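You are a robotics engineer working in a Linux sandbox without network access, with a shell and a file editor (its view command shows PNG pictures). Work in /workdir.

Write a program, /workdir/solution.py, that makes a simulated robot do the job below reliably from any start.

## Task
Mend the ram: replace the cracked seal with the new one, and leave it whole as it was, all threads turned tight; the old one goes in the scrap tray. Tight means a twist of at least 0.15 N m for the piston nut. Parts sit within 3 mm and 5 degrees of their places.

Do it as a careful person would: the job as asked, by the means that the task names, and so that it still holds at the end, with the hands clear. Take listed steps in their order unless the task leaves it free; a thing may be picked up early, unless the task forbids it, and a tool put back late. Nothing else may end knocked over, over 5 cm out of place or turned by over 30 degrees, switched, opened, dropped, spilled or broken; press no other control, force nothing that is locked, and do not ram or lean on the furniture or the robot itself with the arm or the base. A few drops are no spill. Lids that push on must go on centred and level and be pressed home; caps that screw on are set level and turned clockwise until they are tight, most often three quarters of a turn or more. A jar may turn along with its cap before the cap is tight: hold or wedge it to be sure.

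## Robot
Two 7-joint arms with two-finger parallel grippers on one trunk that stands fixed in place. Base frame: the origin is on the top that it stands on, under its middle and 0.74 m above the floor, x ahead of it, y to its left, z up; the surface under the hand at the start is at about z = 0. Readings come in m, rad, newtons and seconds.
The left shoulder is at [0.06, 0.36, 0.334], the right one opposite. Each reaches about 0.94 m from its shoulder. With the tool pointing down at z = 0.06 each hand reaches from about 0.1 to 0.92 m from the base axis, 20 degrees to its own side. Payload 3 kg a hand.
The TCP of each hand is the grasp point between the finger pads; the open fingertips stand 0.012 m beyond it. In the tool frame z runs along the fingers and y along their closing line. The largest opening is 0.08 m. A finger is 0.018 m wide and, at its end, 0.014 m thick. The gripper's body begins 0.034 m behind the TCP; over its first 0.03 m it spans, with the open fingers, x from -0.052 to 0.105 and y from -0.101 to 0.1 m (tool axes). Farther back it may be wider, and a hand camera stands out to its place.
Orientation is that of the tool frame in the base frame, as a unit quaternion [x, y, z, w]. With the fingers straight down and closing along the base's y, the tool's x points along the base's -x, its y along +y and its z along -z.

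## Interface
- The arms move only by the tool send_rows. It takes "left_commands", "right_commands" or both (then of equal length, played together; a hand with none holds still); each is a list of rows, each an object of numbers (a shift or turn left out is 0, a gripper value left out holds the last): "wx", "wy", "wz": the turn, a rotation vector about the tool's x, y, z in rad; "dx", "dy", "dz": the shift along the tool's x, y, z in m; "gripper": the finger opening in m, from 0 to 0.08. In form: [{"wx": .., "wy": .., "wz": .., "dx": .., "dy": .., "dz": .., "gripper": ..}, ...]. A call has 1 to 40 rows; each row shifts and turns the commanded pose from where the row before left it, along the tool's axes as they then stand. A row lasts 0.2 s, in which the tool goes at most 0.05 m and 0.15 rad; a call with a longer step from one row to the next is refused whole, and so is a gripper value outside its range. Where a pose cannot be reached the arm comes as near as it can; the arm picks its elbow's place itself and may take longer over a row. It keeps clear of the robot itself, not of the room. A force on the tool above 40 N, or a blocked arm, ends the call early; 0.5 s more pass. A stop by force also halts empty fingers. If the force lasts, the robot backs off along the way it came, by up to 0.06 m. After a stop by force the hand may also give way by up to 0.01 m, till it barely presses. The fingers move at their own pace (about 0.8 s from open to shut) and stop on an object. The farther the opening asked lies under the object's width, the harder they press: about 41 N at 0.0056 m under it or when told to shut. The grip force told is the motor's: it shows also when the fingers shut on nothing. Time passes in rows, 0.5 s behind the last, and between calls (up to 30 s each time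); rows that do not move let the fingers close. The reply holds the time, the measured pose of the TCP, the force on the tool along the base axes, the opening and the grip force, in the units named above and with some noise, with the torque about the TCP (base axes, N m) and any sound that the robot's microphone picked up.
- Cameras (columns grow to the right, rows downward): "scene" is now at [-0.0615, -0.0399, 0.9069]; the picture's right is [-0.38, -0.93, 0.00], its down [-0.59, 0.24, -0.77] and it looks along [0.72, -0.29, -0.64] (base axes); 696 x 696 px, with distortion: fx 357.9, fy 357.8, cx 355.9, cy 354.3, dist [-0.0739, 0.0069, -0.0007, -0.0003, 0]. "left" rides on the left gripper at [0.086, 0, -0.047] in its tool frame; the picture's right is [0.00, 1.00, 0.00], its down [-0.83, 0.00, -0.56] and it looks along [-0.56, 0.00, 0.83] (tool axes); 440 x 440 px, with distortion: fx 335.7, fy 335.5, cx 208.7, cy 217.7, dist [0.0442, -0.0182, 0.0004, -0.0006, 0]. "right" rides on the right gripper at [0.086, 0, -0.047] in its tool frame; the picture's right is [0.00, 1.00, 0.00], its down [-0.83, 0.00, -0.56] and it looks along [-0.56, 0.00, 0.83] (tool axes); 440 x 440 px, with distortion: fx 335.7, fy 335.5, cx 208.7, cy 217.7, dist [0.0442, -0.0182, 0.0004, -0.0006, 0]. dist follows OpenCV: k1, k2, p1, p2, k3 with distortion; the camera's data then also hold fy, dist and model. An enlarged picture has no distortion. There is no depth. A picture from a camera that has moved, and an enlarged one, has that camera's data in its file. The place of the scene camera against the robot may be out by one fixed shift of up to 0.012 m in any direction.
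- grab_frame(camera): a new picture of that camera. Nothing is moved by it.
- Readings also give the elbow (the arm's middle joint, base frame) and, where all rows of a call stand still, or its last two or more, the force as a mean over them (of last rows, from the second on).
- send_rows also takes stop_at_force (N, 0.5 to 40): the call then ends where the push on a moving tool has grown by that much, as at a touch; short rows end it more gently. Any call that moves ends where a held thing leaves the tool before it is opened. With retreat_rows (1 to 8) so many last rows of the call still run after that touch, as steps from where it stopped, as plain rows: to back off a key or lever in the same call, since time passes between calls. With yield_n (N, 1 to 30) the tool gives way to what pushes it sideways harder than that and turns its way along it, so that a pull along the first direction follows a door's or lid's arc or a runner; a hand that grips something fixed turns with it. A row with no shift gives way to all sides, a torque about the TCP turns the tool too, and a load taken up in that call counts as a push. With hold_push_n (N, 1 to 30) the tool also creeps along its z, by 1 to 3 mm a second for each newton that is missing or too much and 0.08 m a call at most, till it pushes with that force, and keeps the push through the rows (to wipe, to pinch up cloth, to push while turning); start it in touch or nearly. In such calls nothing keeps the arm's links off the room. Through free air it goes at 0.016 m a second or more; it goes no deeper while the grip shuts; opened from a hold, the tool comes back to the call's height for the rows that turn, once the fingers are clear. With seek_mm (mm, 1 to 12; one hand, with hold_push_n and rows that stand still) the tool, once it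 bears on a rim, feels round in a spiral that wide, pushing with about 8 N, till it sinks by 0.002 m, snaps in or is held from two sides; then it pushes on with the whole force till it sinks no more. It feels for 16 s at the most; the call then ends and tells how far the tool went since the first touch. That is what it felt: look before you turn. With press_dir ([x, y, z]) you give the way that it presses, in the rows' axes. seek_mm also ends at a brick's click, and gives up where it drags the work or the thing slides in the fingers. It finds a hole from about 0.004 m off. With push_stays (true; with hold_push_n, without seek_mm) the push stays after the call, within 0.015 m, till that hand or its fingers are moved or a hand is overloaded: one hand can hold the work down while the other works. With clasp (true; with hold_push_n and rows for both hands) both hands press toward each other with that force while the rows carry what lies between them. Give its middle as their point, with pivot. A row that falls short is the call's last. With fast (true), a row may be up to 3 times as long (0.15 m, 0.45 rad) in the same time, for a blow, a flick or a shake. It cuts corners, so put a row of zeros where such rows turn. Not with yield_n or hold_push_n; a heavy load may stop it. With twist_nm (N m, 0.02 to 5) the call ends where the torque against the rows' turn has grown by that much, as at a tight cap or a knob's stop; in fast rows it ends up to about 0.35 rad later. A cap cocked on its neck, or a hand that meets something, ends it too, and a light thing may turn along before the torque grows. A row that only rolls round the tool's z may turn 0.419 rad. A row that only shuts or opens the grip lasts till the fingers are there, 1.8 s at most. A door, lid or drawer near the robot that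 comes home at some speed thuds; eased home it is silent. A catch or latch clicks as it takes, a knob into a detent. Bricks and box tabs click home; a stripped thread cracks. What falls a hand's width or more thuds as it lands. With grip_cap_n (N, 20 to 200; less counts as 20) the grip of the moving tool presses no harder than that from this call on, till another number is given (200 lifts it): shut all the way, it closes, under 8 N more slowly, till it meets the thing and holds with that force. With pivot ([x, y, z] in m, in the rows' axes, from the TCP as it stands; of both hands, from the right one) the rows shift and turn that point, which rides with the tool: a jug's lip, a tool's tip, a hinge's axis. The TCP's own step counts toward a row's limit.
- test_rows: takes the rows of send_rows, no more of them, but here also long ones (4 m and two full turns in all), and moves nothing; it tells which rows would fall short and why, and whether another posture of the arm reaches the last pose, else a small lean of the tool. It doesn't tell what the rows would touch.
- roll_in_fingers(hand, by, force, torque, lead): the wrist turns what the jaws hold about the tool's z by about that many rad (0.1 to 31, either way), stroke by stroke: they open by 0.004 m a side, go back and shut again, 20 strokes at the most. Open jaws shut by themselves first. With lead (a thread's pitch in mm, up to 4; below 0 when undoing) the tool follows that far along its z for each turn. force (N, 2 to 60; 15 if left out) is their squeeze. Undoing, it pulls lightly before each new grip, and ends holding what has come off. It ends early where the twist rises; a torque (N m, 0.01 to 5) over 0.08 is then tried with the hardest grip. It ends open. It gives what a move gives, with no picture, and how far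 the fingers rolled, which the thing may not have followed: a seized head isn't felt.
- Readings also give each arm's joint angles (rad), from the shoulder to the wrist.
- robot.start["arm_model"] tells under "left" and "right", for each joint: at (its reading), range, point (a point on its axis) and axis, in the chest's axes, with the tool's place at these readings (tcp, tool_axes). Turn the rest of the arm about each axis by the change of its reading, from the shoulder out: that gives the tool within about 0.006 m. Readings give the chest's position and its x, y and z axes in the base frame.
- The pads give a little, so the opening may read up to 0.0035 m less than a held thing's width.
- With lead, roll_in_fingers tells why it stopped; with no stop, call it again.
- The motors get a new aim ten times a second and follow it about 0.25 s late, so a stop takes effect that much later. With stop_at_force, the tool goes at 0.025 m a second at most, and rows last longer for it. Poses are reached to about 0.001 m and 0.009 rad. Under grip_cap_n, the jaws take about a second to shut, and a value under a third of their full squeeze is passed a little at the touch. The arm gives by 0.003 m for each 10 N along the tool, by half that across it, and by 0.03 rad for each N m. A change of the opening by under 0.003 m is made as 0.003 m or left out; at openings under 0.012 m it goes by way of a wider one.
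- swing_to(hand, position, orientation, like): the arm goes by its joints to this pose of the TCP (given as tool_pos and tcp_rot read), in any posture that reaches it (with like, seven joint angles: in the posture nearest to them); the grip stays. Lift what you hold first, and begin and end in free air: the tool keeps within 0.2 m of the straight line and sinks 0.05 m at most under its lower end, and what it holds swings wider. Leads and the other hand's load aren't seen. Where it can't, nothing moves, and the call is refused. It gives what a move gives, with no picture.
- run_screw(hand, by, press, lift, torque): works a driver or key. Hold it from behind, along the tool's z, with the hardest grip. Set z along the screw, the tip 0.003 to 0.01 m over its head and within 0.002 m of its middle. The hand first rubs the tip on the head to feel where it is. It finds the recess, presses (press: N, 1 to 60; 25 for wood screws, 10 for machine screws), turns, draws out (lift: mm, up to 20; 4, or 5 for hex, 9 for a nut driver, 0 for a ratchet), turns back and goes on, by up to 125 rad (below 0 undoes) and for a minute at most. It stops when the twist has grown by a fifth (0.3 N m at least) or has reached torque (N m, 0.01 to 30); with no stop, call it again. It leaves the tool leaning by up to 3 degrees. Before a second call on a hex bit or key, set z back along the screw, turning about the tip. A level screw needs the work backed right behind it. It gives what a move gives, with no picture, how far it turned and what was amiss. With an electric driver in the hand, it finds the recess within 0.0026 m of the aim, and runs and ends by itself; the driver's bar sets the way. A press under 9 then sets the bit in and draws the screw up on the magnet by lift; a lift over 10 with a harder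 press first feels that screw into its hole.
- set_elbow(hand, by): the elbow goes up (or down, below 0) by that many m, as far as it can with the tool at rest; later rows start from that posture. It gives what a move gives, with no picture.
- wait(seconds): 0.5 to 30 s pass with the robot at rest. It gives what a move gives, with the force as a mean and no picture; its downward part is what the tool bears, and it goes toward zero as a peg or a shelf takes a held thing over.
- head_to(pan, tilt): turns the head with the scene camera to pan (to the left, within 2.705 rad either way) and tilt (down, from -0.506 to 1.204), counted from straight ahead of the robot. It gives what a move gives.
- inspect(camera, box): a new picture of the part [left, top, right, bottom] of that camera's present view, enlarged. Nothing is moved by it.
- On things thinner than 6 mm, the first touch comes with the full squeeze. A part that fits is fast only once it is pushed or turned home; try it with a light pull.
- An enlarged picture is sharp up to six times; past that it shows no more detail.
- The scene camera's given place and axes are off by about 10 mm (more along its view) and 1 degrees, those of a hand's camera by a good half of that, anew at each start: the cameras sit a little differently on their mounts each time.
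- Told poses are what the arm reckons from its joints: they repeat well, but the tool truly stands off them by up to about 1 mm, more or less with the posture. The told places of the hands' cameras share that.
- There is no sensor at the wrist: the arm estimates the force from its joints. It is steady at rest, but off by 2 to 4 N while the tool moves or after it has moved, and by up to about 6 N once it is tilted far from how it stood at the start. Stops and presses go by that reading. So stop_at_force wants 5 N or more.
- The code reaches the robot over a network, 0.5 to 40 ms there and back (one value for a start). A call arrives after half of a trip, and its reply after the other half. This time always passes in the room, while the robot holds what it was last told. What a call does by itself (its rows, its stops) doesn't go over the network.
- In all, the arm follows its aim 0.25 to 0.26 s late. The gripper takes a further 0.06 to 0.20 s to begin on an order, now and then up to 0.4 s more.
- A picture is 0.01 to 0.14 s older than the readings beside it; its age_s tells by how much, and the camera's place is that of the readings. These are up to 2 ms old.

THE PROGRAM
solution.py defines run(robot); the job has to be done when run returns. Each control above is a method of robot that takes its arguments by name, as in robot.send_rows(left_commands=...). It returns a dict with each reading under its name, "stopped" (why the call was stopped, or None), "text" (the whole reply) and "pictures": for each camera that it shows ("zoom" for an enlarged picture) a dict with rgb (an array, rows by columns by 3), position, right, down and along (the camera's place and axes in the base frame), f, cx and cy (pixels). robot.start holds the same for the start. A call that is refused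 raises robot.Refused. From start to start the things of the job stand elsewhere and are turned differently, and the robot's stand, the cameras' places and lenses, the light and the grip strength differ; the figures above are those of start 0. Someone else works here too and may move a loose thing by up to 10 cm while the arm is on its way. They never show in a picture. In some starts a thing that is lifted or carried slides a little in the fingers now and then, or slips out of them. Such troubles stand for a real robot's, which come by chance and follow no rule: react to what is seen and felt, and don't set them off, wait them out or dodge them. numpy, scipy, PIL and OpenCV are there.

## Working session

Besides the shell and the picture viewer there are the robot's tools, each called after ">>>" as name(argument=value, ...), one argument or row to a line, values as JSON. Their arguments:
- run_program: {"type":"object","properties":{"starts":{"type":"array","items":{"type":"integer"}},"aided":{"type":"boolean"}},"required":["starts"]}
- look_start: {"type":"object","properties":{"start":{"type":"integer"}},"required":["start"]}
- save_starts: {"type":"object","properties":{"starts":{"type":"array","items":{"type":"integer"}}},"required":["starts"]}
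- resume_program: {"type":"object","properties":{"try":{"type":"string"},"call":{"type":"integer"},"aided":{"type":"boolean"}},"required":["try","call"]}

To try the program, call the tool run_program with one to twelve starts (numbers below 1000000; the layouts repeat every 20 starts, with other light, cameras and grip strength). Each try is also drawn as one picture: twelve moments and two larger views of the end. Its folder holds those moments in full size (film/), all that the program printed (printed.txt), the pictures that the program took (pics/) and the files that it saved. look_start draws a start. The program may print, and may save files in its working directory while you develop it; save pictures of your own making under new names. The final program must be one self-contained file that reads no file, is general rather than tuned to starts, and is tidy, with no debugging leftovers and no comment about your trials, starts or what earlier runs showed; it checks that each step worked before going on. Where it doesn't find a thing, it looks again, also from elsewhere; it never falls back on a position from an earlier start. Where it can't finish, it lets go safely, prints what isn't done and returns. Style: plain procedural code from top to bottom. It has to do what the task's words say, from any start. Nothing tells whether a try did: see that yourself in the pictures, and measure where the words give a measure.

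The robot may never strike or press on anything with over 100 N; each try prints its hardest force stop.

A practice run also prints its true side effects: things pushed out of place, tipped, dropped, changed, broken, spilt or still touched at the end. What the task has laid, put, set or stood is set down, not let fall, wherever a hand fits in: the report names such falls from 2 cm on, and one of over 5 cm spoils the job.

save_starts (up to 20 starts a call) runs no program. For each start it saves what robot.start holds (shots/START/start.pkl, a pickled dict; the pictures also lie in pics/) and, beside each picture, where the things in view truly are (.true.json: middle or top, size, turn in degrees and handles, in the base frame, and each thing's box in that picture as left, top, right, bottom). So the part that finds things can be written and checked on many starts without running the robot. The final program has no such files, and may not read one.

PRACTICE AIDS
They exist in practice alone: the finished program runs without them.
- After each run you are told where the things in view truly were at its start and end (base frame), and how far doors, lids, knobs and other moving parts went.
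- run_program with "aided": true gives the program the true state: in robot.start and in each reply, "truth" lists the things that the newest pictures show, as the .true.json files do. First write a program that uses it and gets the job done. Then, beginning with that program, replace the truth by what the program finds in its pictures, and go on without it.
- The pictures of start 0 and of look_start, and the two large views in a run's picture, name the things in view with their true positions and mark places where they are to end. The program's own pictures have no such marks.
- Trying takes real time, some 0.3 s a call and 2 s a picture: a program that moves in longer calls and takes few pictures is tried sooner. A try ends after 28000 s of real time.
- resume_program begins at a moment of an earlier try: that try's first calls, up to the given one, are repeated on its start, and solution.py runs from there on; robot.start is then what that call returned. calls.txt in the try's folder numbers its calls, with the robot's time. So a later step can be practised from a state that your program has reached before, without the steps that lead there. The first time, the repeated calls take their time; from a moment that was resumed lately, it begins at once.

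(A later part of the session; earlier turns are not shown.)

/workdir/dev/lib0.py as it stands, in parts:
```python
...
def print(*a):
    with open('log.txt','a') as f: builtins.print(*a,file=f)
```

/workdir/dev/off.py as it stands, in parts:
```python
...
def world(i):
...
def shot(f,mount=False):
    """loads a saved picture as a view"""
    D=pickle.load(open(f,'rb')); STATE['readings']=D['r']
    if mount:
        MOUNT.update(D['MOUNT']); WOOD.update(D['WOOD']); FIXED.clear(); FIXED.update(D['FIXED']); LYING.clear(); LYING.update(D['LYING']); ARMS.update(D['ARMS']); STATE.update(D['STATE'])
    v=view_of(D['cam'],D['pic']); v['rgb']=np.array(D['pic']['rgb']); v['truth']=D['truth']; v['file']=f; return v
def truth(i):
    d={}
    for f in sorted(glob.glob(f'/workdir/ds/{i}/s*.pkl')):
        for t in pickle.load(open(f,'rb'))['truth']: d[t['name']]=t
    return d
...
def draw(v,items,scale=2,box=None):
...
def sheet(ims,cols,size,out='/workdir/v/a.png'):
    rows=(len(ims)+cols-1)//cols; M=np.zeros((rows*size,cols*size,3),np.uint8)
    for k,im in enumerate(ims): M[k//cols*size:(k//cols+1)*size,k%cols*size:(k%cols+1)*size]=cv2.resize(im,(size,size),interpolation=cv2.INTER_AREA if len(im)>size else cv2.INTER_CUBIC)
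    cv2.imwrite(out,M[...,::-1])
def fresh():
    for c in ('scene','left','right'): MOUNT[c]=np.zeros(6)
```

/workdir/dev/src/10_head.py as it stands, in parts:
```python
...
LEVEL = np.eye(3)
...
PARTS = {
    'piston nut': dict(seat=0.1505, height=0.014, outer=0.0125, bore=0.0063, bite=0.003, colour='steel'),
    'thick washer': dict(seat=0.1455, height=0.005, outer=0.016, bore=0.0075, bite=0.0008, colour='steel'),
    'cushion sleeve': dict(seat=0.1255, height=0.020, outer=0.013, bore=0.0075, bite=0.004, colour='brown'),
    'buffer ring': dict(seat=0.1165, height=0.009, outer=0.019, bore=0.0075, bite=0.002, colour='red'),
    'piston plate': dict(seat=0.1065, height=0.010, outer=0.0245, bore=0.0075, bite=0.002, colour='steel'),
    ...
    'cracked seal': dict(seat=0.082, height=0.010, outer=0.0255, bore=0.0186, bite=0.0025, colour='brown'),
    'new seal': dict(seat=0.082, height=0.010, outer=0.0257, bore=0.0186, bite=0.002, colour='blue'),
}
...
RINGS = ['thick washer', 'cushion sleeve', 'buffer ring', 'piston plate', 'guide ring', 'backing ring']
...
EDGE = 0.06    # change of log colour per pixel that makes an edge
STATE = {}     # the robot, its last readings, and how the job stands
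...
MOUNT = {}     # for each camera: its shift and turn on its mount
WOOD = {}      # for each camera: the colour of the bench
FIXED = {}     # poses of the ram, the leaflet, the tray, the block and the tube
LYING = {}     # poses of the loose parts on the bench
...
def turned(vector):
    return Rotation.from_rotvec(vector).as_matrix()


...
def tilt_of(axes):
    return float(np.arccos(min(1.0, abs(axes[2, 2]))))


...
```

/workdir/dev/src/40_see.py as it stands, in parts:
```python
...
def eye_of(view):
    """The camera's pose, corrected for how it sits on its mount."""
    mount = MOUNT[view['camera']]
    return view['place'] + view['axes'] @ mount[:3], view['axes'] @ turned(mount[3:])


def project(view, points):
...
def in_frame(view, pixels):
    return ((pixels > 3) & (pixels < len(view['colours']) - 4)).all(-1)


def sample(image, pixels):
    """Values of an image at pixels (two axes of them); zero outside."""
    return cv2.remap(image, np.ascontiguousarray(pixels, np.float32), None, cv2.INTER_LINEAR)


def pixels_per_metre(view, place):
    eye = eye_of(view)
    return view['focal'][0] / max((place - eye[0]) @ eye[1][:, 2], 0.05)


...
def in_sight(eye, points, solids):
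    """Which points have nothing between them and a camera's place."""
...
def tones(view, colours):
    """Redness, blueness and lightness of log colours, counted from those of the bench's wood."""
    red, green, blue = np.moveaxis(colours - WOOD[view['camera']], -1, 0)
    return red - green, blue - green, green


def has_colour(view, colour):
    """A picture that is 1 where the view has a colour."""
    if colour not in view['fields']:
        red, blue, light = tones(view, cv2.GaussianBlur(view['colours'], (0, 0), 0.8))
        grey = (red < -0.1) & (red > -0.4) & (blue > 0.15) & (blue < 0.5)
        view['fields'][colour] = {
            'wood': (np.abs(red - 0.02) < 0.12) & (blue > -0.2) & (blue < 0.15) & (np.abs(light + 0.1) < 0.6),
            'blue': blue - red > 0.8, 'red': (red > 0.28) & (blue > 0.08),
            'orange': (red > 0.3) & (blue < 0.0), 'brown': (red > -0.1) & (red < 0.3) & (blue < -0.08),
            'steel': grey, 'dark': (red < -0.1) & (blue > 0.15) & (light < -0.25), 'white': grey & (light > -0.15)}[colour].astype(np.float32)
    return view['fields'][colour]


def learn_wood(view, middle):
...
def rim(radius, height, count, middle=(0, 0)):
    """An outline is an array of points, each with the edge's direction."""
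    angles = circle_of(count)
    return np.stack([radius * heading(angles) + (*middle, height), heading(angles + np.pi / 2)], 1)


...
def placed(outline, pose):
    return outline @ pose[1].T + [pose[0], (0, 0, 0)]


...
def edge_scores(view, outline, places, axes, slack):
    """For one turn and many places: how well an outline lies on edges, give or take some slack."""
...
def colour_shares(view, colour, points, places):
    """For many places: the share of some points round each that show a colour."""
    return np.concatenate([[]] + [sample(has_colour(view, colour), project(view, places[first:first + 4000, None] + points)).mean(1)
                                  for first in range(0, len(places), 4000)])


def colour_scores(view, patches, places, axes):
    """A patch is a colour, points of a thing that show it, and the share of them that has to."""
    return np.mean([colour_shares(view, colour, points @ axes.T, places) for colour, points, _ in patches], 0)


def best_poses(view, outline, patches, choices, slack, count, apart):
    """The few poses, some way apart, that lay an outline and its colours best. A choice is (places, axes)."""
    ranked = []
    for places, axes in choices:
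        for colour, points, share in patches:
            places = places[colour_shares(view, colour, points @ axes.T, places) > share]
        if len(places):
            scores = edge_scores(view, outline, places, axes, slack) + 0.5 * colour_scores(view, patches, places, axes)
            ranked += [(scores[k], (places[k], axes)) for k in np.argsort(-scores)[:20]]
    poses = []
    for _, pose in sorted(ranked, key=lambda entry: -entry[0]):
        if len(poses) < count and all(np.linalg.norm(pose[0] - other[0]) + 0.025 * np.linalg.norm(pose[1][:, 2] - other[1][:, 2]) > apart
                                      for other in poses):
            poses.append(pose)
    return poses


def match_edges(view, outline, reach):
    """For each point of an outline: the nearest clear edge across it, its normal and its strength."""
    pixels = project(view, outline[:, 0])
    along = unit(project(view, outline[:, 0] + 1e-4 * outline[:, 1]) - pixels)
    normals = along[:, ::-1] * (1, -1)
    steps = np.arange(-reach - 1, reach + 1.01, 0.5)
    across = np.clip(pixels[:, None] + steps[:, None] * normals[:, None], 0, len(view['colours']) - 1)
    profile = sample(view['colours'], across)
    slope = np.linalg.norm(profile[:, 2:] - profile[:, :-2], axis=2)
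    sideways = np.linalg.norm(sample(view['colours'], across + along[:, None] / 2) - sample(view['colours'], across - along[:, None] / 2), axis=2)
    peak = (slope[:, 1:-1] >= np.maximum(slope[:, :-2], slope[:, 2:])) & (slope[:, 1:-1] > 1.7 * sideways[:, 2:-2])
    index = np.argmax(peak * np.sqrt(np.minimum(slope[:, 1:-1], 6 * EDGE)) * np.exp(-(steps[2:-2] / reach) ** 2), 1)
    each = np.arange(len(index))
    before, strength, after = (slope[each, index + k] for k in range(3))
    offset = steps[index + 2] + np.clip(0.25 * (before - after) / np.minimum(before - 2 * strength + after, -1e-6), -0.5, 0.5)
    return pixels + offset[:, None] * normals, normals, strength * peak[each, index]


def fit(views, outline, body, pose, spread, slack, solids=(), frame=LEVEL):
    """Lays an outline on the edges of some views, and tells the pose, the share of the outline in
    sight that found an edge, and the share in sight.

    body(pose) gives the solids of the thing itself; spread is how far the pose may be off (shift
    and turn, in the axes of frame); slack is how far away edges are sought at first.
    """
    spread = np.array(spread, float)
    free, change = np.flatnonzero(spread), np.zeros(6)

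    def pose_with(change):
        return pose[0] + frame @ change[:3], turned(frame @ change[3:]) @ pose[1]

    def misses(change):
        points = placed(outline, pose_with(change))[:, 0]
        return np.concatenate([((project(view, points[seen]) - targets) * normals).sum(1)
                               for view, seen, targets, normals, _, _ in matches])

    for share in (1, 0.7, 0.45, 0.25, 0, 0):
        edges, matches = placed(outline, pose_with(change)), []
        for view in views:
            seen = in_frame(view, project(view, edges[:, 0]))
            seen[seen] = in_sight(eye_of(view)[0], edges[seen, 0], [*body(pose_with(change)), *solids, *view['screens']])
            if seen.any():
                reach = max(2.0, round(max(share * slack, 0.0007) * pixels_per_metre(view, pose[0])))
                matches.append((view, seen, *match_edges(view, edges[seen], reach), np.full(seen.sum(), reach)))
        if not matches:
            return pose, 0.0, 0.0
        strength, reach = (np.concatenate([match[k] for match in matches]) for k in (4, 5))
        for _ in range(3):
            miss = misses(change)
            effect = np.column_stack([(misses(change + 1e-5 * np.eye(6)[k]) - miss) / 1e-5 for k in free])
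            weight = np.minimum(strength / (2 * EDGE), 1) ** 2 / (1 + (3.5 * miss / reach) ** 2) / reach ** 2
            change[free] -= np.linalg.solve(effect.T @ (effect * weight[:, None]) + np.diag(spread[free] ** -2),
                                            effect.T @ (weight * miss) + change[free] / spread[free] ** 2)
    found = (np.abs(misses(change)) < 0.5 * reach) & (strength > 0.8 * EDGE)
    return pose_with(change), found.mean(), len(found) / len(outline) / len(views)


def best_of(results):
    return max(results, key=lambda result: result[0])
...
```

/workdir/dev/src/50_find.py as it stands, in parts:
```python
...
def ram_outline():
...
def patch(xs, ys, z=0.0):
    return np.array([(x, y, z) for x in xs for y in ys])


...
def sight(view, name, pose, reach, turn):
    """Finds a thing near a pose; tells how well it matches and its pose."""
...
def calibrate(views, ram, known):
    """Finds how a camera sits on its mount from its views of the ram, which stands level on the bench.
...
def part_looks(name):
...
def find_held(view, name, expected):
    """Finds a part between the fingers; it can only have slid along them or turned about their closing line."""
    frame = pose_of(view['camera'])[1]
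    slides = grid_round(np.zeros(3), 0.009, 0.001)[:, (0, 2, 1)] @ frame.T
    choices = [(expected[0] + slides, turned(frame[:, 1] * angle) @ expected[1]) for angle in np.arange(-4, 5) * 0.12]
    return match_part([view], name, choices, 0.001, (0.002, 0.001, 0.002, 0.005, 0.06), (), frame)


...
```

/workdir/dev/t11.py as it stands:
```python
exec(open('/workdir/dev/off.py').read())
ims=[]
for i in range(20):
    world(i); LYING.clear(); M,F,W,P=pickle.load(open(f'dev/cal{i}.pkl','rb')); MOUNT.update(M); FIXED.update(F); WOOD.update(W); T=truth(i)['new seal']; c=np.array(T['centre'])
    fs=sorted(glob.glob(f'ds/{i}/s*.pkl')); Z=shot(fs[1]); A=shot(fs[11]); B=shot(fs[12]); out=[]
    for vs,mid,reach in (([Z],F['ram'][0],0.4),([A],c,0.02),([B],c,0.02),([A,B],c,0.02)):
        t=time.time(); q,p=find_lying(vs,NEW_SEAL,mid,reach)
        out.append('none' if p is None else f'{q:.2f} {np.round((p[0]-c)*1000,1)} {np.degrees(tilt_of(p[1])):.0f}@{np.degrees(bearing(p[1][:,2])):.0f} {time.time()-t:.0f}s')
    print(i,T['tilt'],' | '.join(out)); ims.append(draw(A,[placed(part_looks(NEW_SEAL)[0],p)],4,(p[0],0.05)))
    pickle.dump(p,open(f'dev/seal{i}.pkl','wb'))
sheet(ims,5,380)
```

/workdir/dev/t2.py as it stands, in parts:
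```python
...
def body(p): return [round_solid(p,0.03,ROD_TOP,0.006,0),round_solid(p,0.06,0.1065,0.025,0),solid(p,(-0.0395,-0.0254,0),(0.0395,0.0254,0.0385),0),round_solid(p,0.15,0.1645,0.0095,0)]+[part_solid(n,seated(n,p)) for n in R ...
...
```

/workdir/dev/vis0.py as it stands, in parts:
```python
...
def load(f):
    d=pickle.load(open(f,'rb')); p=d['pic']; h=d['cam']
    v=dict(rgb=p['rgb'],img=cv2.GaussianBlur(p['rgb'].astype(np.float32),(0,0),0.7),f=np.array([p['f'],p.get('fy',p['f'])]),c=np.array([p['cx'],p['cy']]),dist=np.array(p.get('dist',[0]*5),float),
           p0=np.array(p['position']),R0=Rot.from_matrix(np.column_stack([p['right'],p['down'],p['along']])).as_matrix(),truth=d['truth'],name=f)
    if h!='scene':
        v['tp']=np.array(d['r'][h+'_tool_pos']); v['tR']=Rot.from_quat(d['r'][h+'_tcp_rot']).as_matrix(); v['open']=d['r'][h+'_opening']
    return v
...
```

```bash
cd /workdir && ls runs/002_start1 runs/003_start18/pics runs/006_start0 runs/009_start0; cat runs/010_start0/log.txt | tail -70 | cut -c1-200
```

```text
runs/002_start1:
pics

runs/003_start18/pics:
000_left.json
000_left.png
000_right.json
000_right.png
000_scene.json
000_scene.png
001_zoom.json
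001_zoom.png
002_zoom.json
002_zoom.png
003_zoom.json
003_zoom.png
004_zoom.json
004_zoom.png
005_zoom.json
005_zoom.png
006_zoom.json
006_zoom.png
007_right.json
007_right.png
010_left.json
010_left.png
013_left.json
013_left.png
014_zoom.json
014_zoom.png

runs/006_start0:
calls.txt
film
film.png
pics
printed.txt
s001_free.pkl
s002_up.pkl
s003_up.pkl
s004_nutlaid.pkl
s005_rod.pkl
solution.py

runs/009_start0:
calls.txt
film
film.png
log.txt
pics
printed.txt
s001_pre.pkl
s002_in.pkl
s003_at.pkl
s004_two.pkl
s005_off.pkl
solution.py
off: t=268.7 p=[ 0.5547 -0.0598  0.2037] F=[1.1, -3.0, -0.7] op=0.0499 gf=41.2 stops so far: 1, the hardest at 48 N
      piston body [0.55, -0.06, 0.083] 10.0 0
      cracked seal [0.55, -0.059, 0.194] 11.0 1
touch: t=285.0 p=[ 0.6093 -0.0401  0.1038] F=[-1.9, -5.8, 2.0] op=0.0499 gf=41.0 stops so far: 2, the hardest at 57 N | stopped in row 5 (right hand): the force on the tool changed by as much
      piston body [0.55, -0.06, 0.083] 8.0 0
      cracked seal [0.609, -0.037, 0.093] -58.0 12
grip new seal: t=304.9 p=[ 0.52   -0.1851  0.0155] F=[-1.2, -6.0, 2.5] op=0.0499 gf=41.5 stops so far: 3, the hardest at 57 N
      new seal [0.52, -0.183, 0.005] -76.0 0
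held: t=307.9 p=[ 0.5375 -0.1144  0.1949] F=[-1.7, -6.8, 1.5] op=0.0259 gf=0.0 heard: thud | stops so far: 3, the hardest at 57 N | stopped in row 3 (right hand): the held thing left the to
      new seal [0.486, -0.175, 0.008] -82.0 175
in: t=314.5 p=[ 0.5501 -0.0822  0.1257] F=[-1.1, -6.4, 2.1] op=0.0 gf=32.1 stops so far: 3, the hardest at 57 N | stopped in row 30 (right hand): the force on the tool changed by as muc
      new seal [0.488, -0.176, 0.005] -81.0 180
done: t=317.2 p=[ 0.5493 -0.0622  0.2044] F=[-0.5, -5.2, 1.7] op=0.065 gf=0.0 stops so far: 3, the hardest at 57 N
      new seal [0.488, -0.176, 0.005] -81.0 180
grip backing ring: t=325.0 p=[ 0.3905 -0.3028  0.0159] F=[-1.2, -6.3, 2.1] op=0.0486 gf=41.1 stops so far: 3, the hardest at 57 N
      backing ring [0.549, -0.06, 0.079] 4.0 0
      backing ring [0.39, -0.299, 0.003] -3.0 0
held: t=329.7 p=[ 0.5505 -0.0636  0.1943] F=[-2.6, -6.9, 1.4] op=0.0486 gf=41.0 stops so far: 3, the hardest at 57 N
      backing ring [0.549, -0.06, 0.079] 4.0 0
      backing ring [0.55, -0.06, 0.182] -3.0 0
in: t=336.5 p=[ 0.5506 -0.0634  0.1023] F=[-1.0, -6.0, 2.0] op=0.0486 gf=40.2 stops so far: 3, the hardest at 57 N
      backing ring [0.549, -0.06, 0.079] 4.0 0
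      backing ring [0.55, -0.059, 0.089] -3.0 1
done: t=339.0 p=[ 0.5503 -0.0632  0.2049] F=[-1.3, -4.8, 0.9] op=0.0646 gf=0.1 stops so far: 3, the hardest at 57 N
      backing ring [0.549, -0.06, 0.079] 4.0 0
      backing ring [0.55, -0.06, 0.085] -3.0 0
grip guide ring: t=346.4 p=[ 0.4699 -0.3046  0.0174] F=[-1.3, -5.4, 2.5] op=0.0482 gf=40.8 stops so far: 3, the hardest at 57 N
      guide ring [0.549, -0.06, 0.072] 4.0 0
      guide ring [0.469, -0.301, 0.004] 0.0 0
held: t=350.9 p=[ 0.5508 -0.0633  0.1955] F=[-2.6, -5.2, 1.1] op=0.048 gf=40.6 stops so far: 3, the hardest at 57 N
      guide ring [0.549, -0.06, 0.072] 4.0 0
      guide ring [0.55, -0.059, 0.182] 0.0 0
in: t=356.9 p=[ 0.5503 -0.0633  0.1224] F=[-0.8, -6.9, 1.4] op=0.0482 gf=40.8 stops so far: 3, the hardest at 57 N | stopped in row 27 (right hand): the force on the tool changed by as muc
      guide ring [0.549, -0.06, 0.072] 4.0 0
      guide ring [0.549, -0.06, 0.109] 0.0 0
done: t=359.2 p=[ 0.5503 -0.0632  0.2047] F=[-1.0, -6.6, 1.3] op=0.0642 gf=0.0 stops so far: 3, the hardest at 57 N
      guide ring [0.549, -0.06, 0.072] 4.0 0
      guide ring [0.55, -0.06, 0.092] 2.0 0
grip piston plate: t=366.6 p=[ 0.5509 -0.3034  0.0164] F=[-0.8, -5.3, 2.6] op=0.0474 gf=41.0 stops so far: 3, the hardest at 57 N
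      piston plate [0.55, -0.3, 0.005] -1.0 0
held: t=370.9 p=[ 0.5503 -0.0627  0.1954] F=[-1.1, -7.4, 0.7] op=0.0474 gf=41.0 stops so far: 3, the hardest at 57 N
      piston plate [0.55, -0.06, 0.184] -1.0 0
in: t=376.9 p=[ 0.5507 -0.063   0.123 ] F=[-1.3, -6.8, 1.7] op=0.0474 gf=40.0 stops so far: 3, the hardest at 57 N | stopped in row 26 (right hand): the force on the tool changed by as muc
      piston plate [0.55, -0.06, 0.112] -1.0 0
done: t=379.6 p=[ 0.5501 -0.0628  0.2048] F=[-2.7, -4.9, 1.2] op=0.0634 gf=0.1 stops so far: 3, the hardest at 57 N
      piston plate [0.55, -0.06, 0.112] -1.0 0
grip buffer ring: t=387.1 p=[ 0.6301 -0.3041  0.0163] F=[-2.0, -5.6, 2.2] op=0.0362 gf=40.4 stops so far: 3, the hardest at 57 N
      buffer ring [0.629, -0.301, 0.005] -1.0 0
held: t=391.6 p=[ 0.5498 -0.063   0.1958] F=[-0.7, -6.2, 1.1] op=0.0362 gf=40.8 stops so far: 3, the hardest at 57 N
      buffer ring [0.549, -0.06, 0.184] -1.0 0
in: t=397.0 p=[ 0.5502 -0.0626  0.1329] F=[-1.3, -6.3, 2.2] op=0.0362 gf=40.0 stops so far: 3, the hardest at 57 N | stopped in row 23 (right hand): the force on the tool changed by as muc
      buffer ring [0.55, -0.06, 0.121] -1.0 0
done: t=399.3 p=[ 0.55   -0.0637  0.2045] F=[-1.5, -7.2, 2.0] op=0.0522 gf=0.0 stops so far: 3, the hardest at 57 N
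      buffer ring [0.55, -0.06, 0.121] -1.0 0
grip cushion sleeve: t=406.8 p=[ 0.6994 -0.303   0.0183] F=[-1.3, -6.1, 2.2] op=0.0248 gf=41.4 stops so far: 3, the hardest at 57 N
      cushion sleeve [0.699, -0.3, 0.01] -2.0 0
held: t=411.5 p=[ 0.5501 -0.0638  0.1936] F=[-1.0, -5.9, 0.7] op=0.0248 gf=41.1 stops so far: 3, the hardest at 57 N
      cushion sleeve [0.55, -0.061, 0.185] -2.0 0
in: t=415.9 p=[ 0.5509 -0.0633  0.1437] F=[-3.2, -6.1, 2.9] op=0.0248 gf=41.2 stops so far: 3, the hardest at 57 N | stopped in row 19 (right hand): the force on the tool changed by as muc
      cushion sleeve [0.55, -0.06, 0.136] -2.0 0
done: t=418.2 p=[ 0.5502 -0.0633  0.2047] F=[-1.4, -6.1, -0.4] op=0.0398 gf=0.2 stops so far: 3, the hardest at 57 N
      cushion sleeve [0.55, -0.06, 0.136] -2.0 0
grip thick washer: t=424.7 p=[ 0.4103 -0.1734  0.0149] F=[-1.9, -6.0, 3.3] op=0.0298 gf=40.9 stops so far: 3, the hardest at 57 N
      thick washer [0.41, -0.17, 0.003] -4.0 0
held: t=428.6 p=[ 0.5493 -0.0631  0.1947] F=[-2.1, -6.0, 1.2] op=0.0298 gf=41.4 stops so far: 3, the hardest at 57 N
      thick washer [0.549, -0.06, 0.182] -4.0 0
in: t=432.1 p=[ 0.5504 -0.0632  0.1605] F=[-2.0, -6.2, 2.7] op=0.0298 gf=41.6 stops so far: 3, the hardest at 57 N | stopped in row 13 (right hand): the force on the tool changed by as muc
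      thick washer [0.55, -0.06, 0.148] -4.0 0
done: t=434.2 p=[ 0.5498 -0.0629  0.2049] F=[-0.7, -5.9, 1.5] op=0.0458 gf=0.1 stops so far: 3, the hardest at 57 N
      thick washer [0.55, -0.06, 0.148] -4.0 0
```

```bash
cd /workdir && python - <<'E'
from PIL import Image
fs=[f'runs/003_start18/pics/00{k}_zoom.png' for k in range(1,7)]
im=Image.new('RGB',(1800,1200))
for i,f in enumerate(fs): im.paste(Image.open(f).resize((600,600)),((i%3)*600,(i//3)*600))
im.save('v/a.png')
E
cat shots/1/pics/000_scene.true.json | head -c 2500
```

```text
{"time_s": 0.0, "things": [{"name": "guide ring", "centre": [0.29, -0.2, 0.072], "size": [0.05, 0.05, 0.008], "yaw": -90.0, "tilt": 0, "foot_top_z": [0.068, 0.076]}, {"name": "new seal", "centre": [0.349, -0.018, 0.013], "size": [0.051, 0.051, 0.01], "yaw": 162.0, "tilt": 19, "foot_top_z": [-0.003, 0.029], "box": [245, 428, 264, 446]}, {"name": "guide ring", "centre": [0.29, -0.2, 0.102], "size": [0.05, 0.05, 0.008], "yaw": -90.0, "tilt": 0, "foot_top_z": [0.098, 0.106], "box": [311, 406, 332, 416]}, {"name": "piston plate", "centre": [0.29, -0.2, 0.112], "size": [0.049, 0.049, 0.01], "yaw": -90.0, "tilt": 0, "foot_top_z": [0.107, 0.117], "box": [311, 396, 332, 414]}, {"name": "buffer ring", "centre": [0.29, -0.2, 0.121], "size": [0.038, 0.038, 0.009], "yaw": -90.0, "tilt": 0, "foot_top_z": [0.116, 0.125], "box": [313, 397, 329, 410]}, {"name": "thick washer", "centre": [0.29, -0.2, 0.148], "size": [0.032, 0.032, 0.005], "yaw": -90.0, "tilt": 0, "foot_top_z": [0.145, 0.15], "box": [313, 391, 327, 403]}, {"name": "piston nut", "centre": [0.29, -0.2, 0.157], "size": [0.025, 0.025, 0.014], "yaw": -90.0, "tilt": 0, "foot_top_z": [0.15, 0.164], "box": [315, 390, 325, 401]}, {"name": "cracked seal", "centre": [0.29, -0.2, 0.087], "size":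 [0.051, 0.051, 0.01], "yaw": -90.0, "tilt": 0, "foot_top_z": [0.082, 0.092], "box": [312, 406, 333, 418]}, {"name": "ram scrap", "top": [0.345, -0.538, 0.004], "size": [0.134, 0.104], "yaw": -103.0}, {"name": "leaflet", "centre": [0.605, -0.112, 0.133], "size": [0.42, 0.193, 0.265], "yaw": -81.0, "tilt": 0, "foot_top_z": [0.0, 0.265], "box": [139, 253, 322, 419]}, {"name": "seal block", "centre": [0.295, -0.016, 0.008], "size": [0.08, 0.08, 0.016], "yaw": -76.0, "tilt": 0, "foot_top_z": [0.0, 0.016], "box": [241, 434, 285, 476]}, {"name": "scrap tray", "centre": [0.345, -0.538, 0.016], "size": [0.14, 0.11, 0.032], "yaw": -103.0, "tilt": 0, "foot_top_z": [0.0, 0.032], "box": [382, 331, 437, 375]}]}
```

View /workdir/v/a.png

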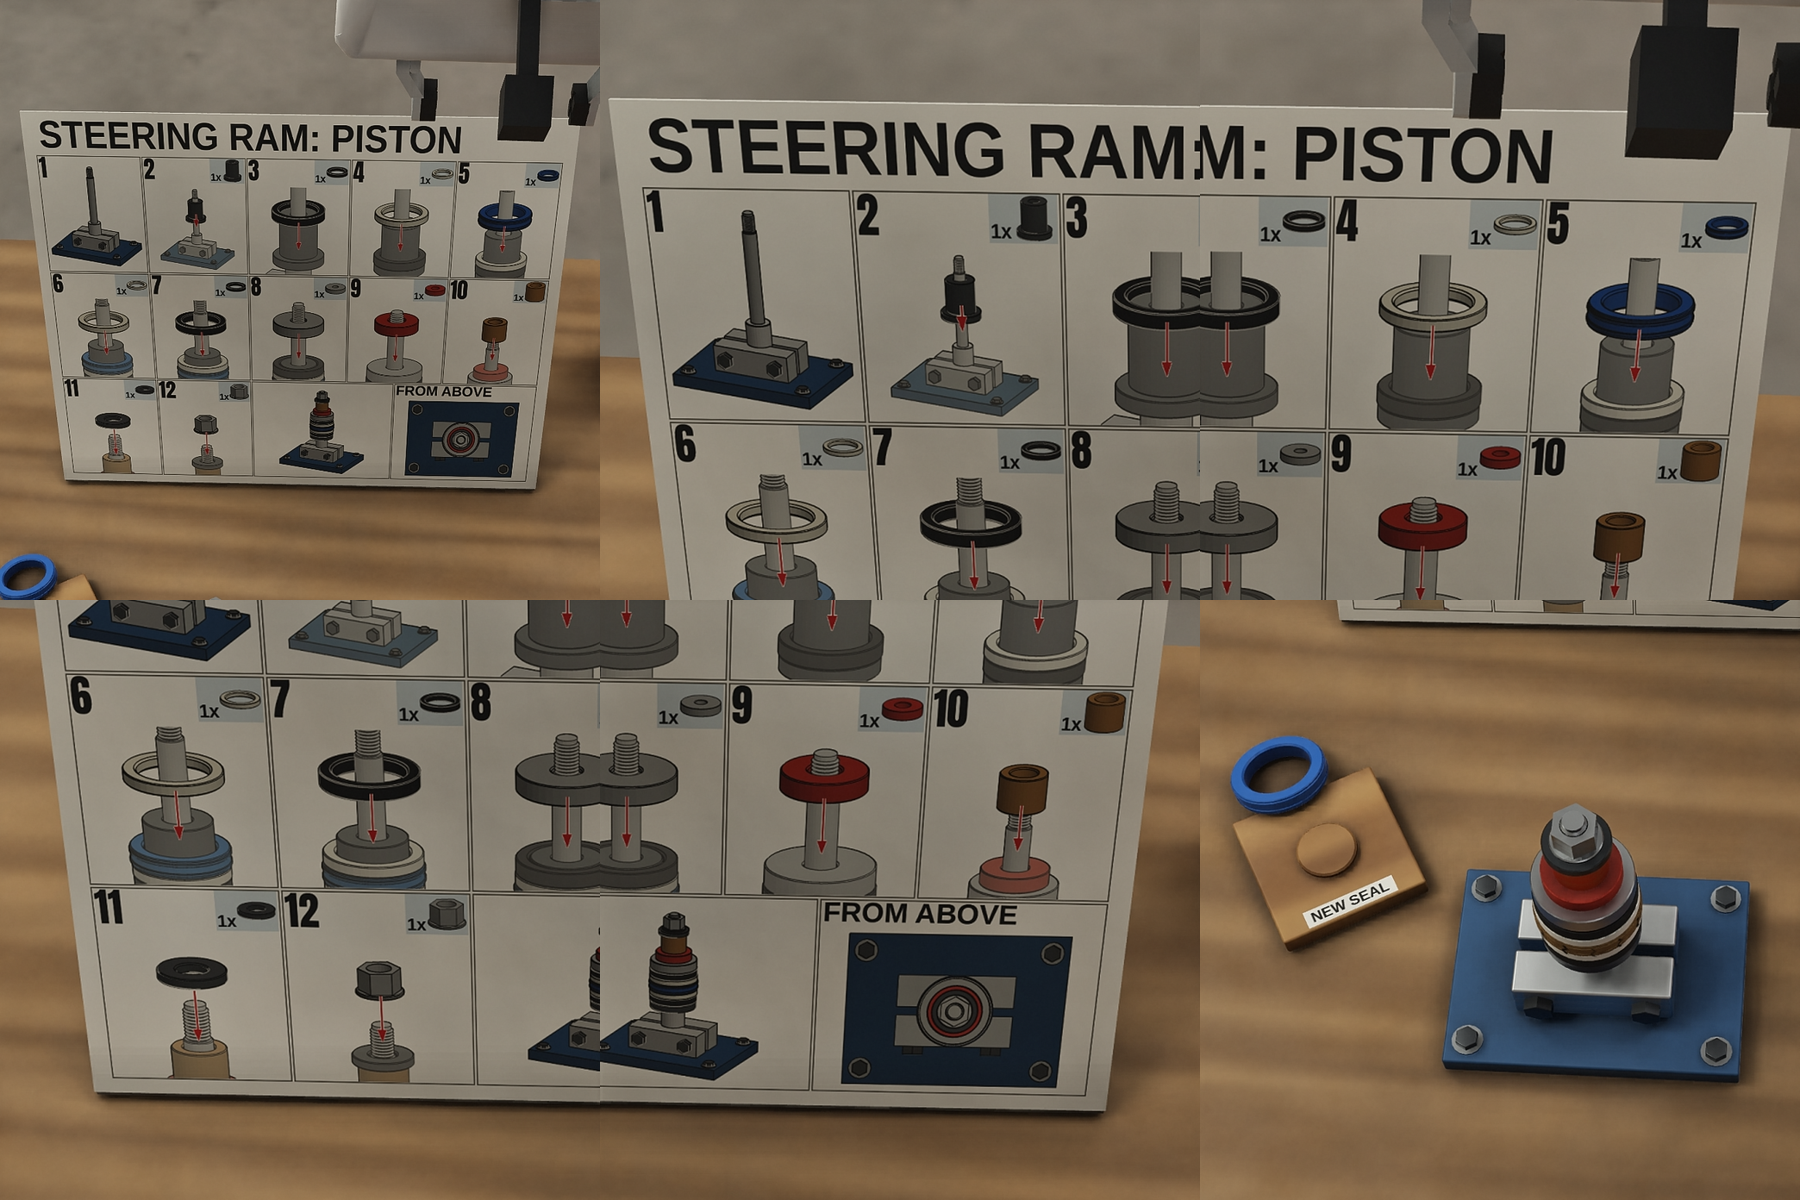

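```bash
cd /workdir && cat > dev/t12.py <<'E'
exec(open('/workdir/dev/off.py').read())
for i in range(20):
    world(i); LYING.clear(); M,F,W,P=pickle.load(open(f'dev/cal{i}.pkl','rb')); MOUNT.update(M); FIXED.update(F); WOOD.update(W)
    p=pickle.load(open(f'dev/seal{i}.pkl','rb'))
    fs=sorted(glob.glob(f'ds/{i}/s*.pkl')); out=[]
    for k in (1,11,12):
        v=shot(fs[k])
        for pts in (placed(rim(0.022,0.005,40),p)[:,0], F['ram'][0]+patch((-0.052,-0.025,0,0.025,0.052),(-0.042,0.042),0.012)@F['ram'][1].T):
            ok=in_frame(v,project(v,pts)); 
            if ok.sum()<3: out.append('     -      '); continue
            r,b,l=tones(v,sample(v['colours'],project(v,pts[ok])[None])[0]); s=(b-r)>0.8
            out.append('     -      ' if s.sum()<3 else '%.2f-%.2f %5.2f'%(*np.percentile((b-r)[s],(20,80)),np.median((b+l)[s])))
    print(i,' | '.join(out))
E
python dev/t12.py
```

```text
0 1.65-1.72  0.77 | 1.25-1.30  0.28 | 1.57-1.63  0.69 | 1.17-1.22  0.18 | 1.40-1.60  0.76 | 1.02-1.19  0.22
1 1.46-1.59  0.62 | 1.09-1.15  0.17 | 1.52-1.56  0.75 | 1.20-1.27  0.27 | 1.43-1.62  0.75 |      -      
2 1.45-1.49  0.78 | 1.17-1.22  0.25 | 1.56-1.63  0.98 | 1.16-1.24  0.45 | 1.76-1.84  0.91 | 1.12-1.31  0.33
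3 1.45-1.51  0.68 | 1.15-1.18  0.23 | 1.32-1.43  0.87 |      -       | 1.54-1.62  0.75 |      -      
4 1.31-1.48  0.53 | 1.14-1.17  0.21 | 1.60-1.66  0.75 |      -       | 1.40-1.52  0.85 |      -      
5 1.48-1.55  0.74 | 1.09-1.15  0.23 | 1.77-1.83  0.90 | 1.32-1.35  0.42 | 1.30-1.54  0.90 | 1.07-1.21  0.26
6 1.23-1.63  0.62 | 1.21-1.26  0.30 | 1.53-1.60  0.86 | 1.02-1.16  0.56 | 1.32-1.39  0.80 | 1.23-1.28  0.38
7 1.52-1.66  0.66 | 1.15-1.19  0.31 | 1.66-1.79  0.82 | 1.20-1.29  0.43 | 1.65-1.80  0.73 | 1.08-1.18  0.41
8 1.22-1.27  0.72 | 1.05-1.09  0.28 | 1.39-1.56  0.85 | 1.31-1.35  0.43 | 1.73-1.83  0.81 | 1.26-1.37  0.38
9 1.21-1.34  0.67 | 1.11-1.16  0.31 | 1.68-1.74  0.73 | 1.32-1.36  0.28 | 1.13-1.26  0.81 | 1.21-1.28  0.30
10 1.34-1.43  0.72 | 1.11-1.15  0.22 | 1.80-1.87  0.66 | 1.10-1.20  0.34 | 1.42-1.64  0.86 |      -      
11 1.36-1.44  0.84 | 1.13-1.20  0.35 | 1.53-1.59  0.72 |      -       | 1.38-1.54  0.91 | 1.08-1.25  0.33
12 1.64-1.69  0.73 | 1.20-1.27  0.29 | 1.63-1.74  0.61 | 1.21-1.26  0.18 | 1.33-1.44  0.75 | 1.08-1.21  0.33
13 1.43-1.49  0.87 | 1.28-1.32  0.27 | 1.34-1.44  0.93 | 1.19-1.27  0.27 | 1.44-1.62  0.84 | 1.21-1.32  0.20
14 1.30-1.39  0.78 | 1.14-1.17  0.29 | 1.54-1.62  0.73 |      -       | 1.27-1.41  0.78 |      -      
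15 1.37-1.44  0.75 | 1.13-1.20  0.34 | 1.36-1.49  0.74 | 1.05-1.27  0.43 | 1.39-1.54  0.77 | 1.25-1.27  0.36
16 1.51-1.56  0.77 | 1.12-1.15  0.28 | 1.33-1.42  0.86 | 1.24-1.29  0.39 | 1.36-1.43  1.04 | 1.15-1.27  0.40
17 1.41-1.55  0.66 | 1.13-1.19  0.25 | 1.55-1.67  0.90 |      -       | 1.54-1.65  0.92 |      -      
18 1.36-1.60  0.77 | 1.15-1.19  0.31 | 1.38-1.47  0.89 |      -       | 1.14-1.30  1.01 |      -      
19 1.40-1.44  0.71 | 1.20-1.25  0.28 | 1.44-1.56  0.75 | 1.22-1.25  0.32 | 1.59-1.65  0.75 | 1.30-1.36  0.34
```

```bash
cd /workdir && python - <<'E'
import re
p='dev/src/40_see.py'; s=open(p).read()
s=s.replace("""            'blue': blue - red > 0.8, 'red': (red > 0.28) & (blue > 0.08),""","""            'blue': blue - red > 0.8, 'azure': (blue - red > 0.8) * np.where(blue + light > 0.5, 1, 0.4),
            'red': (red > 0.28) & (blue > 0.08),""")
a=s.index('def best_poses'); b=s.index('def match_edges')
s=s[:a]+'''def best_poses(views, outline, patches, choices, slack, count, apart):
    """The few poses, some way apart, that lay an outline and its colours best. A choice is (places, axes)."""
    ranked = []
    for places, axes in choices:
        for colour, points, share in patches:
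            places = places[colour_shares(views[0], colour, points @ axes.T, places) > share]
        if len(places):
            scores = sum(edge_scores(view, outline, places, axes, slack) + 0.5 * colour_scores(view, patches, places, axes) for view in views)
            ranked += [(scores[k], (places[k], axes)) for k in np.argsort(-scores)[:20]]
    poses = []
    for _, pose in sorted(ranked, key=lambda entry: -entry[0]):
        if len(poses) < count and all(np.linalg.norm(pose[0] - other[0]) + 0.025 * np.linalg.norm(pose[1][:, 2] - other[1][:, 2]) > apart
                                      for other in poses):
            poses.append(pose)
    return poses


'''+s[b:]
a=s.index('def fit(')
s=s[:a]+'''def fit(views, outline, body, pose, spread, slack, solids=(), frame=LEVEL):
    """Lays an outline on the edges of some views, and tells the pose, the share of the outline in
    sight that found an edge, and the share in sight.

    body(pose) gives the solids of the thing itself; spread is how far the pose may be off (shift
    and turn, in the axes of frame); slack is how far away edges are sought at first. Of several
    views each may see the thing a little aside.
    """
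    spread = np.r_[spread, np.full(3 * len(views), 0.0007 * (len(views) > 1))]
    free, change = np.flatnonzero(spread), np.zeros(len(spread))

    def pose_with(change, k=None):
        aside = 0 if k is None else change[6 + 3 * k:9 + 3 * k]
        return pose[0] + frame @ change[:3] + aside, turned(frame @ change[3:6]) @ pose[1]

    def misses(change):
        return np.concatenate([((project(views[k], placed(outline[seen], pose_with(change, k))[:, 0]) - targets) * normals).sum(1)
                               for k, seen, targets, normals, _, _ in matches])

    for share in (1, 0.7, 0.45, 0.25, 0, 0):
        matches = []
        for k, view in enumerate(views):
            edges = placed(outline, pose_with(change, k))
            seen = in_frame(view, project(view, edges[:, 0]))
            seen[seen] = in_sight(eye_of(view)[0], edges[seen, 0], [*body(pose_with(change, k)), *solids, *view['screens']])
            if seen.any():
                reach = max(2.0, round(max(share * slack, 0.0007) * pixels_per_metre(view, pose[0])))
                matches.append((k, seen, *match_edges(view, edges[seen], reach), np.full(seen.sum(), reach)))
        if not matches:
            return pose, 0.0, 0.0
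        strength, reach = (np.concatenate([match[k] for match in matches]) for k in (4, 5))
        for _ in range(3):
            miss = misses(change)
            effect = np.column_stack([(misses(change + 1e-5 * np.eye(len(change))[k]) - miss) / 1e-5 for k in free])
            weight = np.minimum(strength / (2 * EDGE), 1) ** 2 / (1 + (3.5 * miss / reach) ** 2) / reach ** 2
            change[free] -= np.linalg.solve(effect.T @ (effect * weight[:, None]) + np.diag(spread[free] ** -2),
                                            effect.T @ (weight * miss) + change[free] / spread[free] ** 2)
    found = (np.abs(misses(change)) < 0.5 * reach) & (strength > 0.8 * EDGE)
    return pose_with(change), found.mean(), len(found) / len(outline) / len(views)


def best_of(results):
    return max(results, key=lambda result: result[0])


def match(views, looks, body, choices, slack, spread, solids, frame=LEVEL):
    """Finds a thing among some choices of pose; tells how well it matches (from 0 to 1) and its pose."""
    outline, patches = looks[:2]
    results = [(0.0, None)]
    for start in best_poses(views, outline, patches, choices, slack, 2 + 2 * len(views), 1.5 * slack):
        pose, found, seen = fit(views, outline, body, start, spread, 1.3 * slack, solids, frame)
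        results.append((min(1, 3 * seen) * (found + colour_scores(views[0], patches, pose[0][None], pose[1])[0]) / 2, pose))
    return best_of(results)
'''
open(p,'w').write(s)
p='dev/src/50_find.py'; s=open(p).read()
s=s.replace("best_poses(view, outline","best_poses([view], outline")
open(p,'w').write(s)
p='dev/src/10_head.py'; s=open(p).read()
s=s.replace("bite=0.002, colour='blue')","bite=0.002, colour='azure')")
open(p,'w').write(s)
E
python dev/t11.py
```

```text
0 0 0.97 [0.1 0.1 0. ] 0@0 0s | 0.96 [-1.3 -0.1  4. ] 16@-171 0s | 0.97 [-1.6 -0.3  0. ] 0@0 0s | 0.95 [-1.3 -0.2  0. ] 0@0 1s
1 19 0.97 [ 1.4  0.7 -3.9] 19@11 0s | 0.92 [-0.6  0.2 -1.3] 13@107 0s | 0.95 [-0.8  0.5 -0.5] 20@13 0s | 0.93 [-0.6  0.5 -0.4] 20@13 1s
2 0 0.97 [-2.2 -1.1  5.4] 2@-42 0s | 0.94 [-0.3 -0.2  0. ] 0@0 0s | 0.90 [-1.1 -1.   0. ] 0@0 0s | 0.94 [-0.6 -0.5  0. ] 0@0 1s
3 18 0.96 [ 3.  -0.7 -3.1] 17@40 0s | 0.97 [1.2 0.3 2.5] 6@-16 0s | 0.96 [ 0.8  0.1 -0.8] 18@42 0s | 0.96 [ 0.5 -0.2  0.5] 19@41 1s
4 27 0.97 [ 1.9  2.7 -0.9] 11@91 0s | 0.94 [1.1 0.7 1.6] 29@161 0s | 0.95 [1.1 0.7 0.9] 1@-122 0s | 0.92 [1.  0.8 1.9] 29@159 1s
5 0 0.98 [ 1.3 -0.1  0. ] 0@0 0s | 0.94 [0.8 0.4 0. ] 0@0 0s | 0.94 [ 1.6 -0.   0. ] 0@0 0s | 0.95 [1.3 0.3 0. ] 0@0 1s
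6 25 0.76 [-0.5 -1.4 -0.1] 20@92 0s | 0.85 [1.9 0.8 1.3] 4@-53 0s | 0.95 [ 2.3  0.2 -0.6] 23@70 0s | 0.92 [1.8 0.8 0.7] 23@68 1s
7 28 0.95 [-2.  -0.2  2.6] 30@-117 0s | 0.86 [-1.7 -0.1 -0.4] 23@24 0s | 0.85 [-1.1  0.1 -4.5] 3@90 0s | 0.90 [-1.4 -0.4  0.6] 27@-108 1s
8 0 0.98 [-3.7  0.3 10.5] 1@24 0s | 0.97 [0.2 0.6 0. ] 0@0 0s | 0.86 [ 1.5 -0.2  0. ] 0@0 0s | 0.92 [0.9 0.2 0. ] 0@0 1s
9 0 0.81 [-5.   2.8 10.8] 3@105 0s | 0.90 [ 0.8 -1.4  0. ] 0@0 0s | 0.96 [ 2.  -1.6  0. ] 0@0 0s | 0.94 [ 1.5 -1.4  0. ] 0@0 1s
10 21 0.98 [ 0.  -0.7  0.9] 21@-164 0s | 0.90 [ 0.3 -1.3 -2.4] 13@68 0s | 0.92 [ 0.6 -0.6  0. ] 21@147 0s | 0.88 [ 0.4 -0.7  0.4] 21@145 1s
11 25 0.16 [ 2.6  0.8 -4.8] 13@120 0s | 0.97 [ 0.8 -0.5 -0.1] 25@118 0s | 0.92 [ 1.5 -0.8 -1.4] 7@-145 0s | 0.96 [ 1.1 -0.6  1. ] 25@118 1s
12 0 0.97 [-2.4 -0.   4.9] 0@1 0s | 0.97 [ 0.2 -0.5  4.2] 11@-137 0s | 0.97 [-0.3 -0.3  0. ] 0@0 0s | 0.96 [ 0.  -0.3  0. ] 0@0 1s
13 23 1.00 [-1.3 -1.3  4.6] 33@168 0s | 0.93 [-0.1 -0.2 -4.7] 9@-98 0s | 0.93 [-1.  -0.6  3.4] 34@119 0s | 0.90 [-0.  -1.2  1. ] 21@176 1s
14 23 0.99 [0.6 0.6 1.9] 9@156 0s | 0.92 [ 1.2 -0.1  0.9] 23@148 0s | 0.91 [ 1.  -0.4  2.2] 1@-152 0s | 0.91 [ 1.2 -0.2  1.7] 23@147 1s
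15 0 0.98 [-5.5 -0.3 10.5] 1@-17 0s | 0.90 [-0.5 -0.4  3. ] 17@-148 0s | 0.95 [-0.9 -0.4  0. ] 0@0 0s | 0.94 [-0.5 -0.1  0. ] 0@0 1s
16 18 0.95 [0.7 1.2 1.2] 21@119 0s | 0.88 [ 0.6  1.1 -3. ] 13@-30 0s | 0.95 [ 1.4  1.1 -0.4] 9@175 0s | 0.94 [1.1 1.1 0.1] 18@100 1s
17 19 0.97 [-1.8 -1.1  1.8] 18@-22 0s | 0.89 [-0.9 -0.3 -1.2] 12@125 0s | 0.99 [-0.3 -0.   2. ] 17@-49 0s | 0.95 [-0.7 -0.2  1.4] 18@-22 1s
18 17 0.99 [ 1.5  1.1 -1.7] 17@31 0s | 0.98 [0.1 1.5 0. ] 17@31 0s | 0.93 [-0.9  0.9  0.5] 18@29 0s | 0.96 [-0.4  0.5  2.1] 17@32 1s
19 0 0.98 [-3.2 -0.3  4.9] 1@59 0s | 0.94 [-0.9 -0.3  2.2] 16@-138 0s | 0.94 [-1.5 -1.4  0. ] 0@0 0s | 0.93 [-1.  -0.7  0. ] 0@0 1s
```

```bash
cd /workdir && cat > dev/t13.py <<'E'
exec(open('/workdir/dev/off.py').read())
world(0); ram=FIXED['ram']; LYING.clear(); fresh()
V=[shot(f) for f in sorted(glob.glob('runs/010_start0/s*_cal.pkl'))]; learn_wood(V[0],ram[0])
ram=calibrate(V,ram,0.03); print(ram[0],MOUNT['right']*1000); FIXED['ram']=ram
ims=[]
STATE['on rod']=[]
for k,n in zip((62,65,68,71,74,77),RINGS[::-1]):
    v=shot(glob.glob(f'runs/010_start0/s{k:03d}*')[0]); P=PARTS[n]; h=P['height']
    c=np.array([t for t in v['truth'] if t['name']==n and t['centre'][2]>0.15][0]['centre'])
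    t=time.time(); q,p=find_held(v,n,(c+[0,0.003,0.002],LEVEL))
    print(n,round(q,2),(p[0]-c)*1000,np.degrees(tilt_of(p[1])).round(1),round(time.time()-t,1))
    ims.append(draw(v,[placed(part_looks(n)[0],p),placed(ram_outline(),ram)],2))
sheet(ims,3,640)
E
python dev/t13.py
```

```text
[ 0.549 -0.059  0.   ] [ 0.772  1.103 -4.572 -7.786 -0.386  1.797]
backing ring 0.87 [-0.607  1.121 -0.646] 5.6 0.1
guide ring 0.9 [-0.574  0.147  0.476] 1.3 0.1
piston plate 0.87 [-0.859  0.547 -0.753] 0.2 0.1
buffer ring 0.9 [-0.561 -0.077  0.718] 0.4 0.1
cushion sleeve 0.88 [-0.828  0.04  -0.446] 0.2 0.1
thick washer 0.93 [-0.678  0.513  1.081] 14.9 0.1
```

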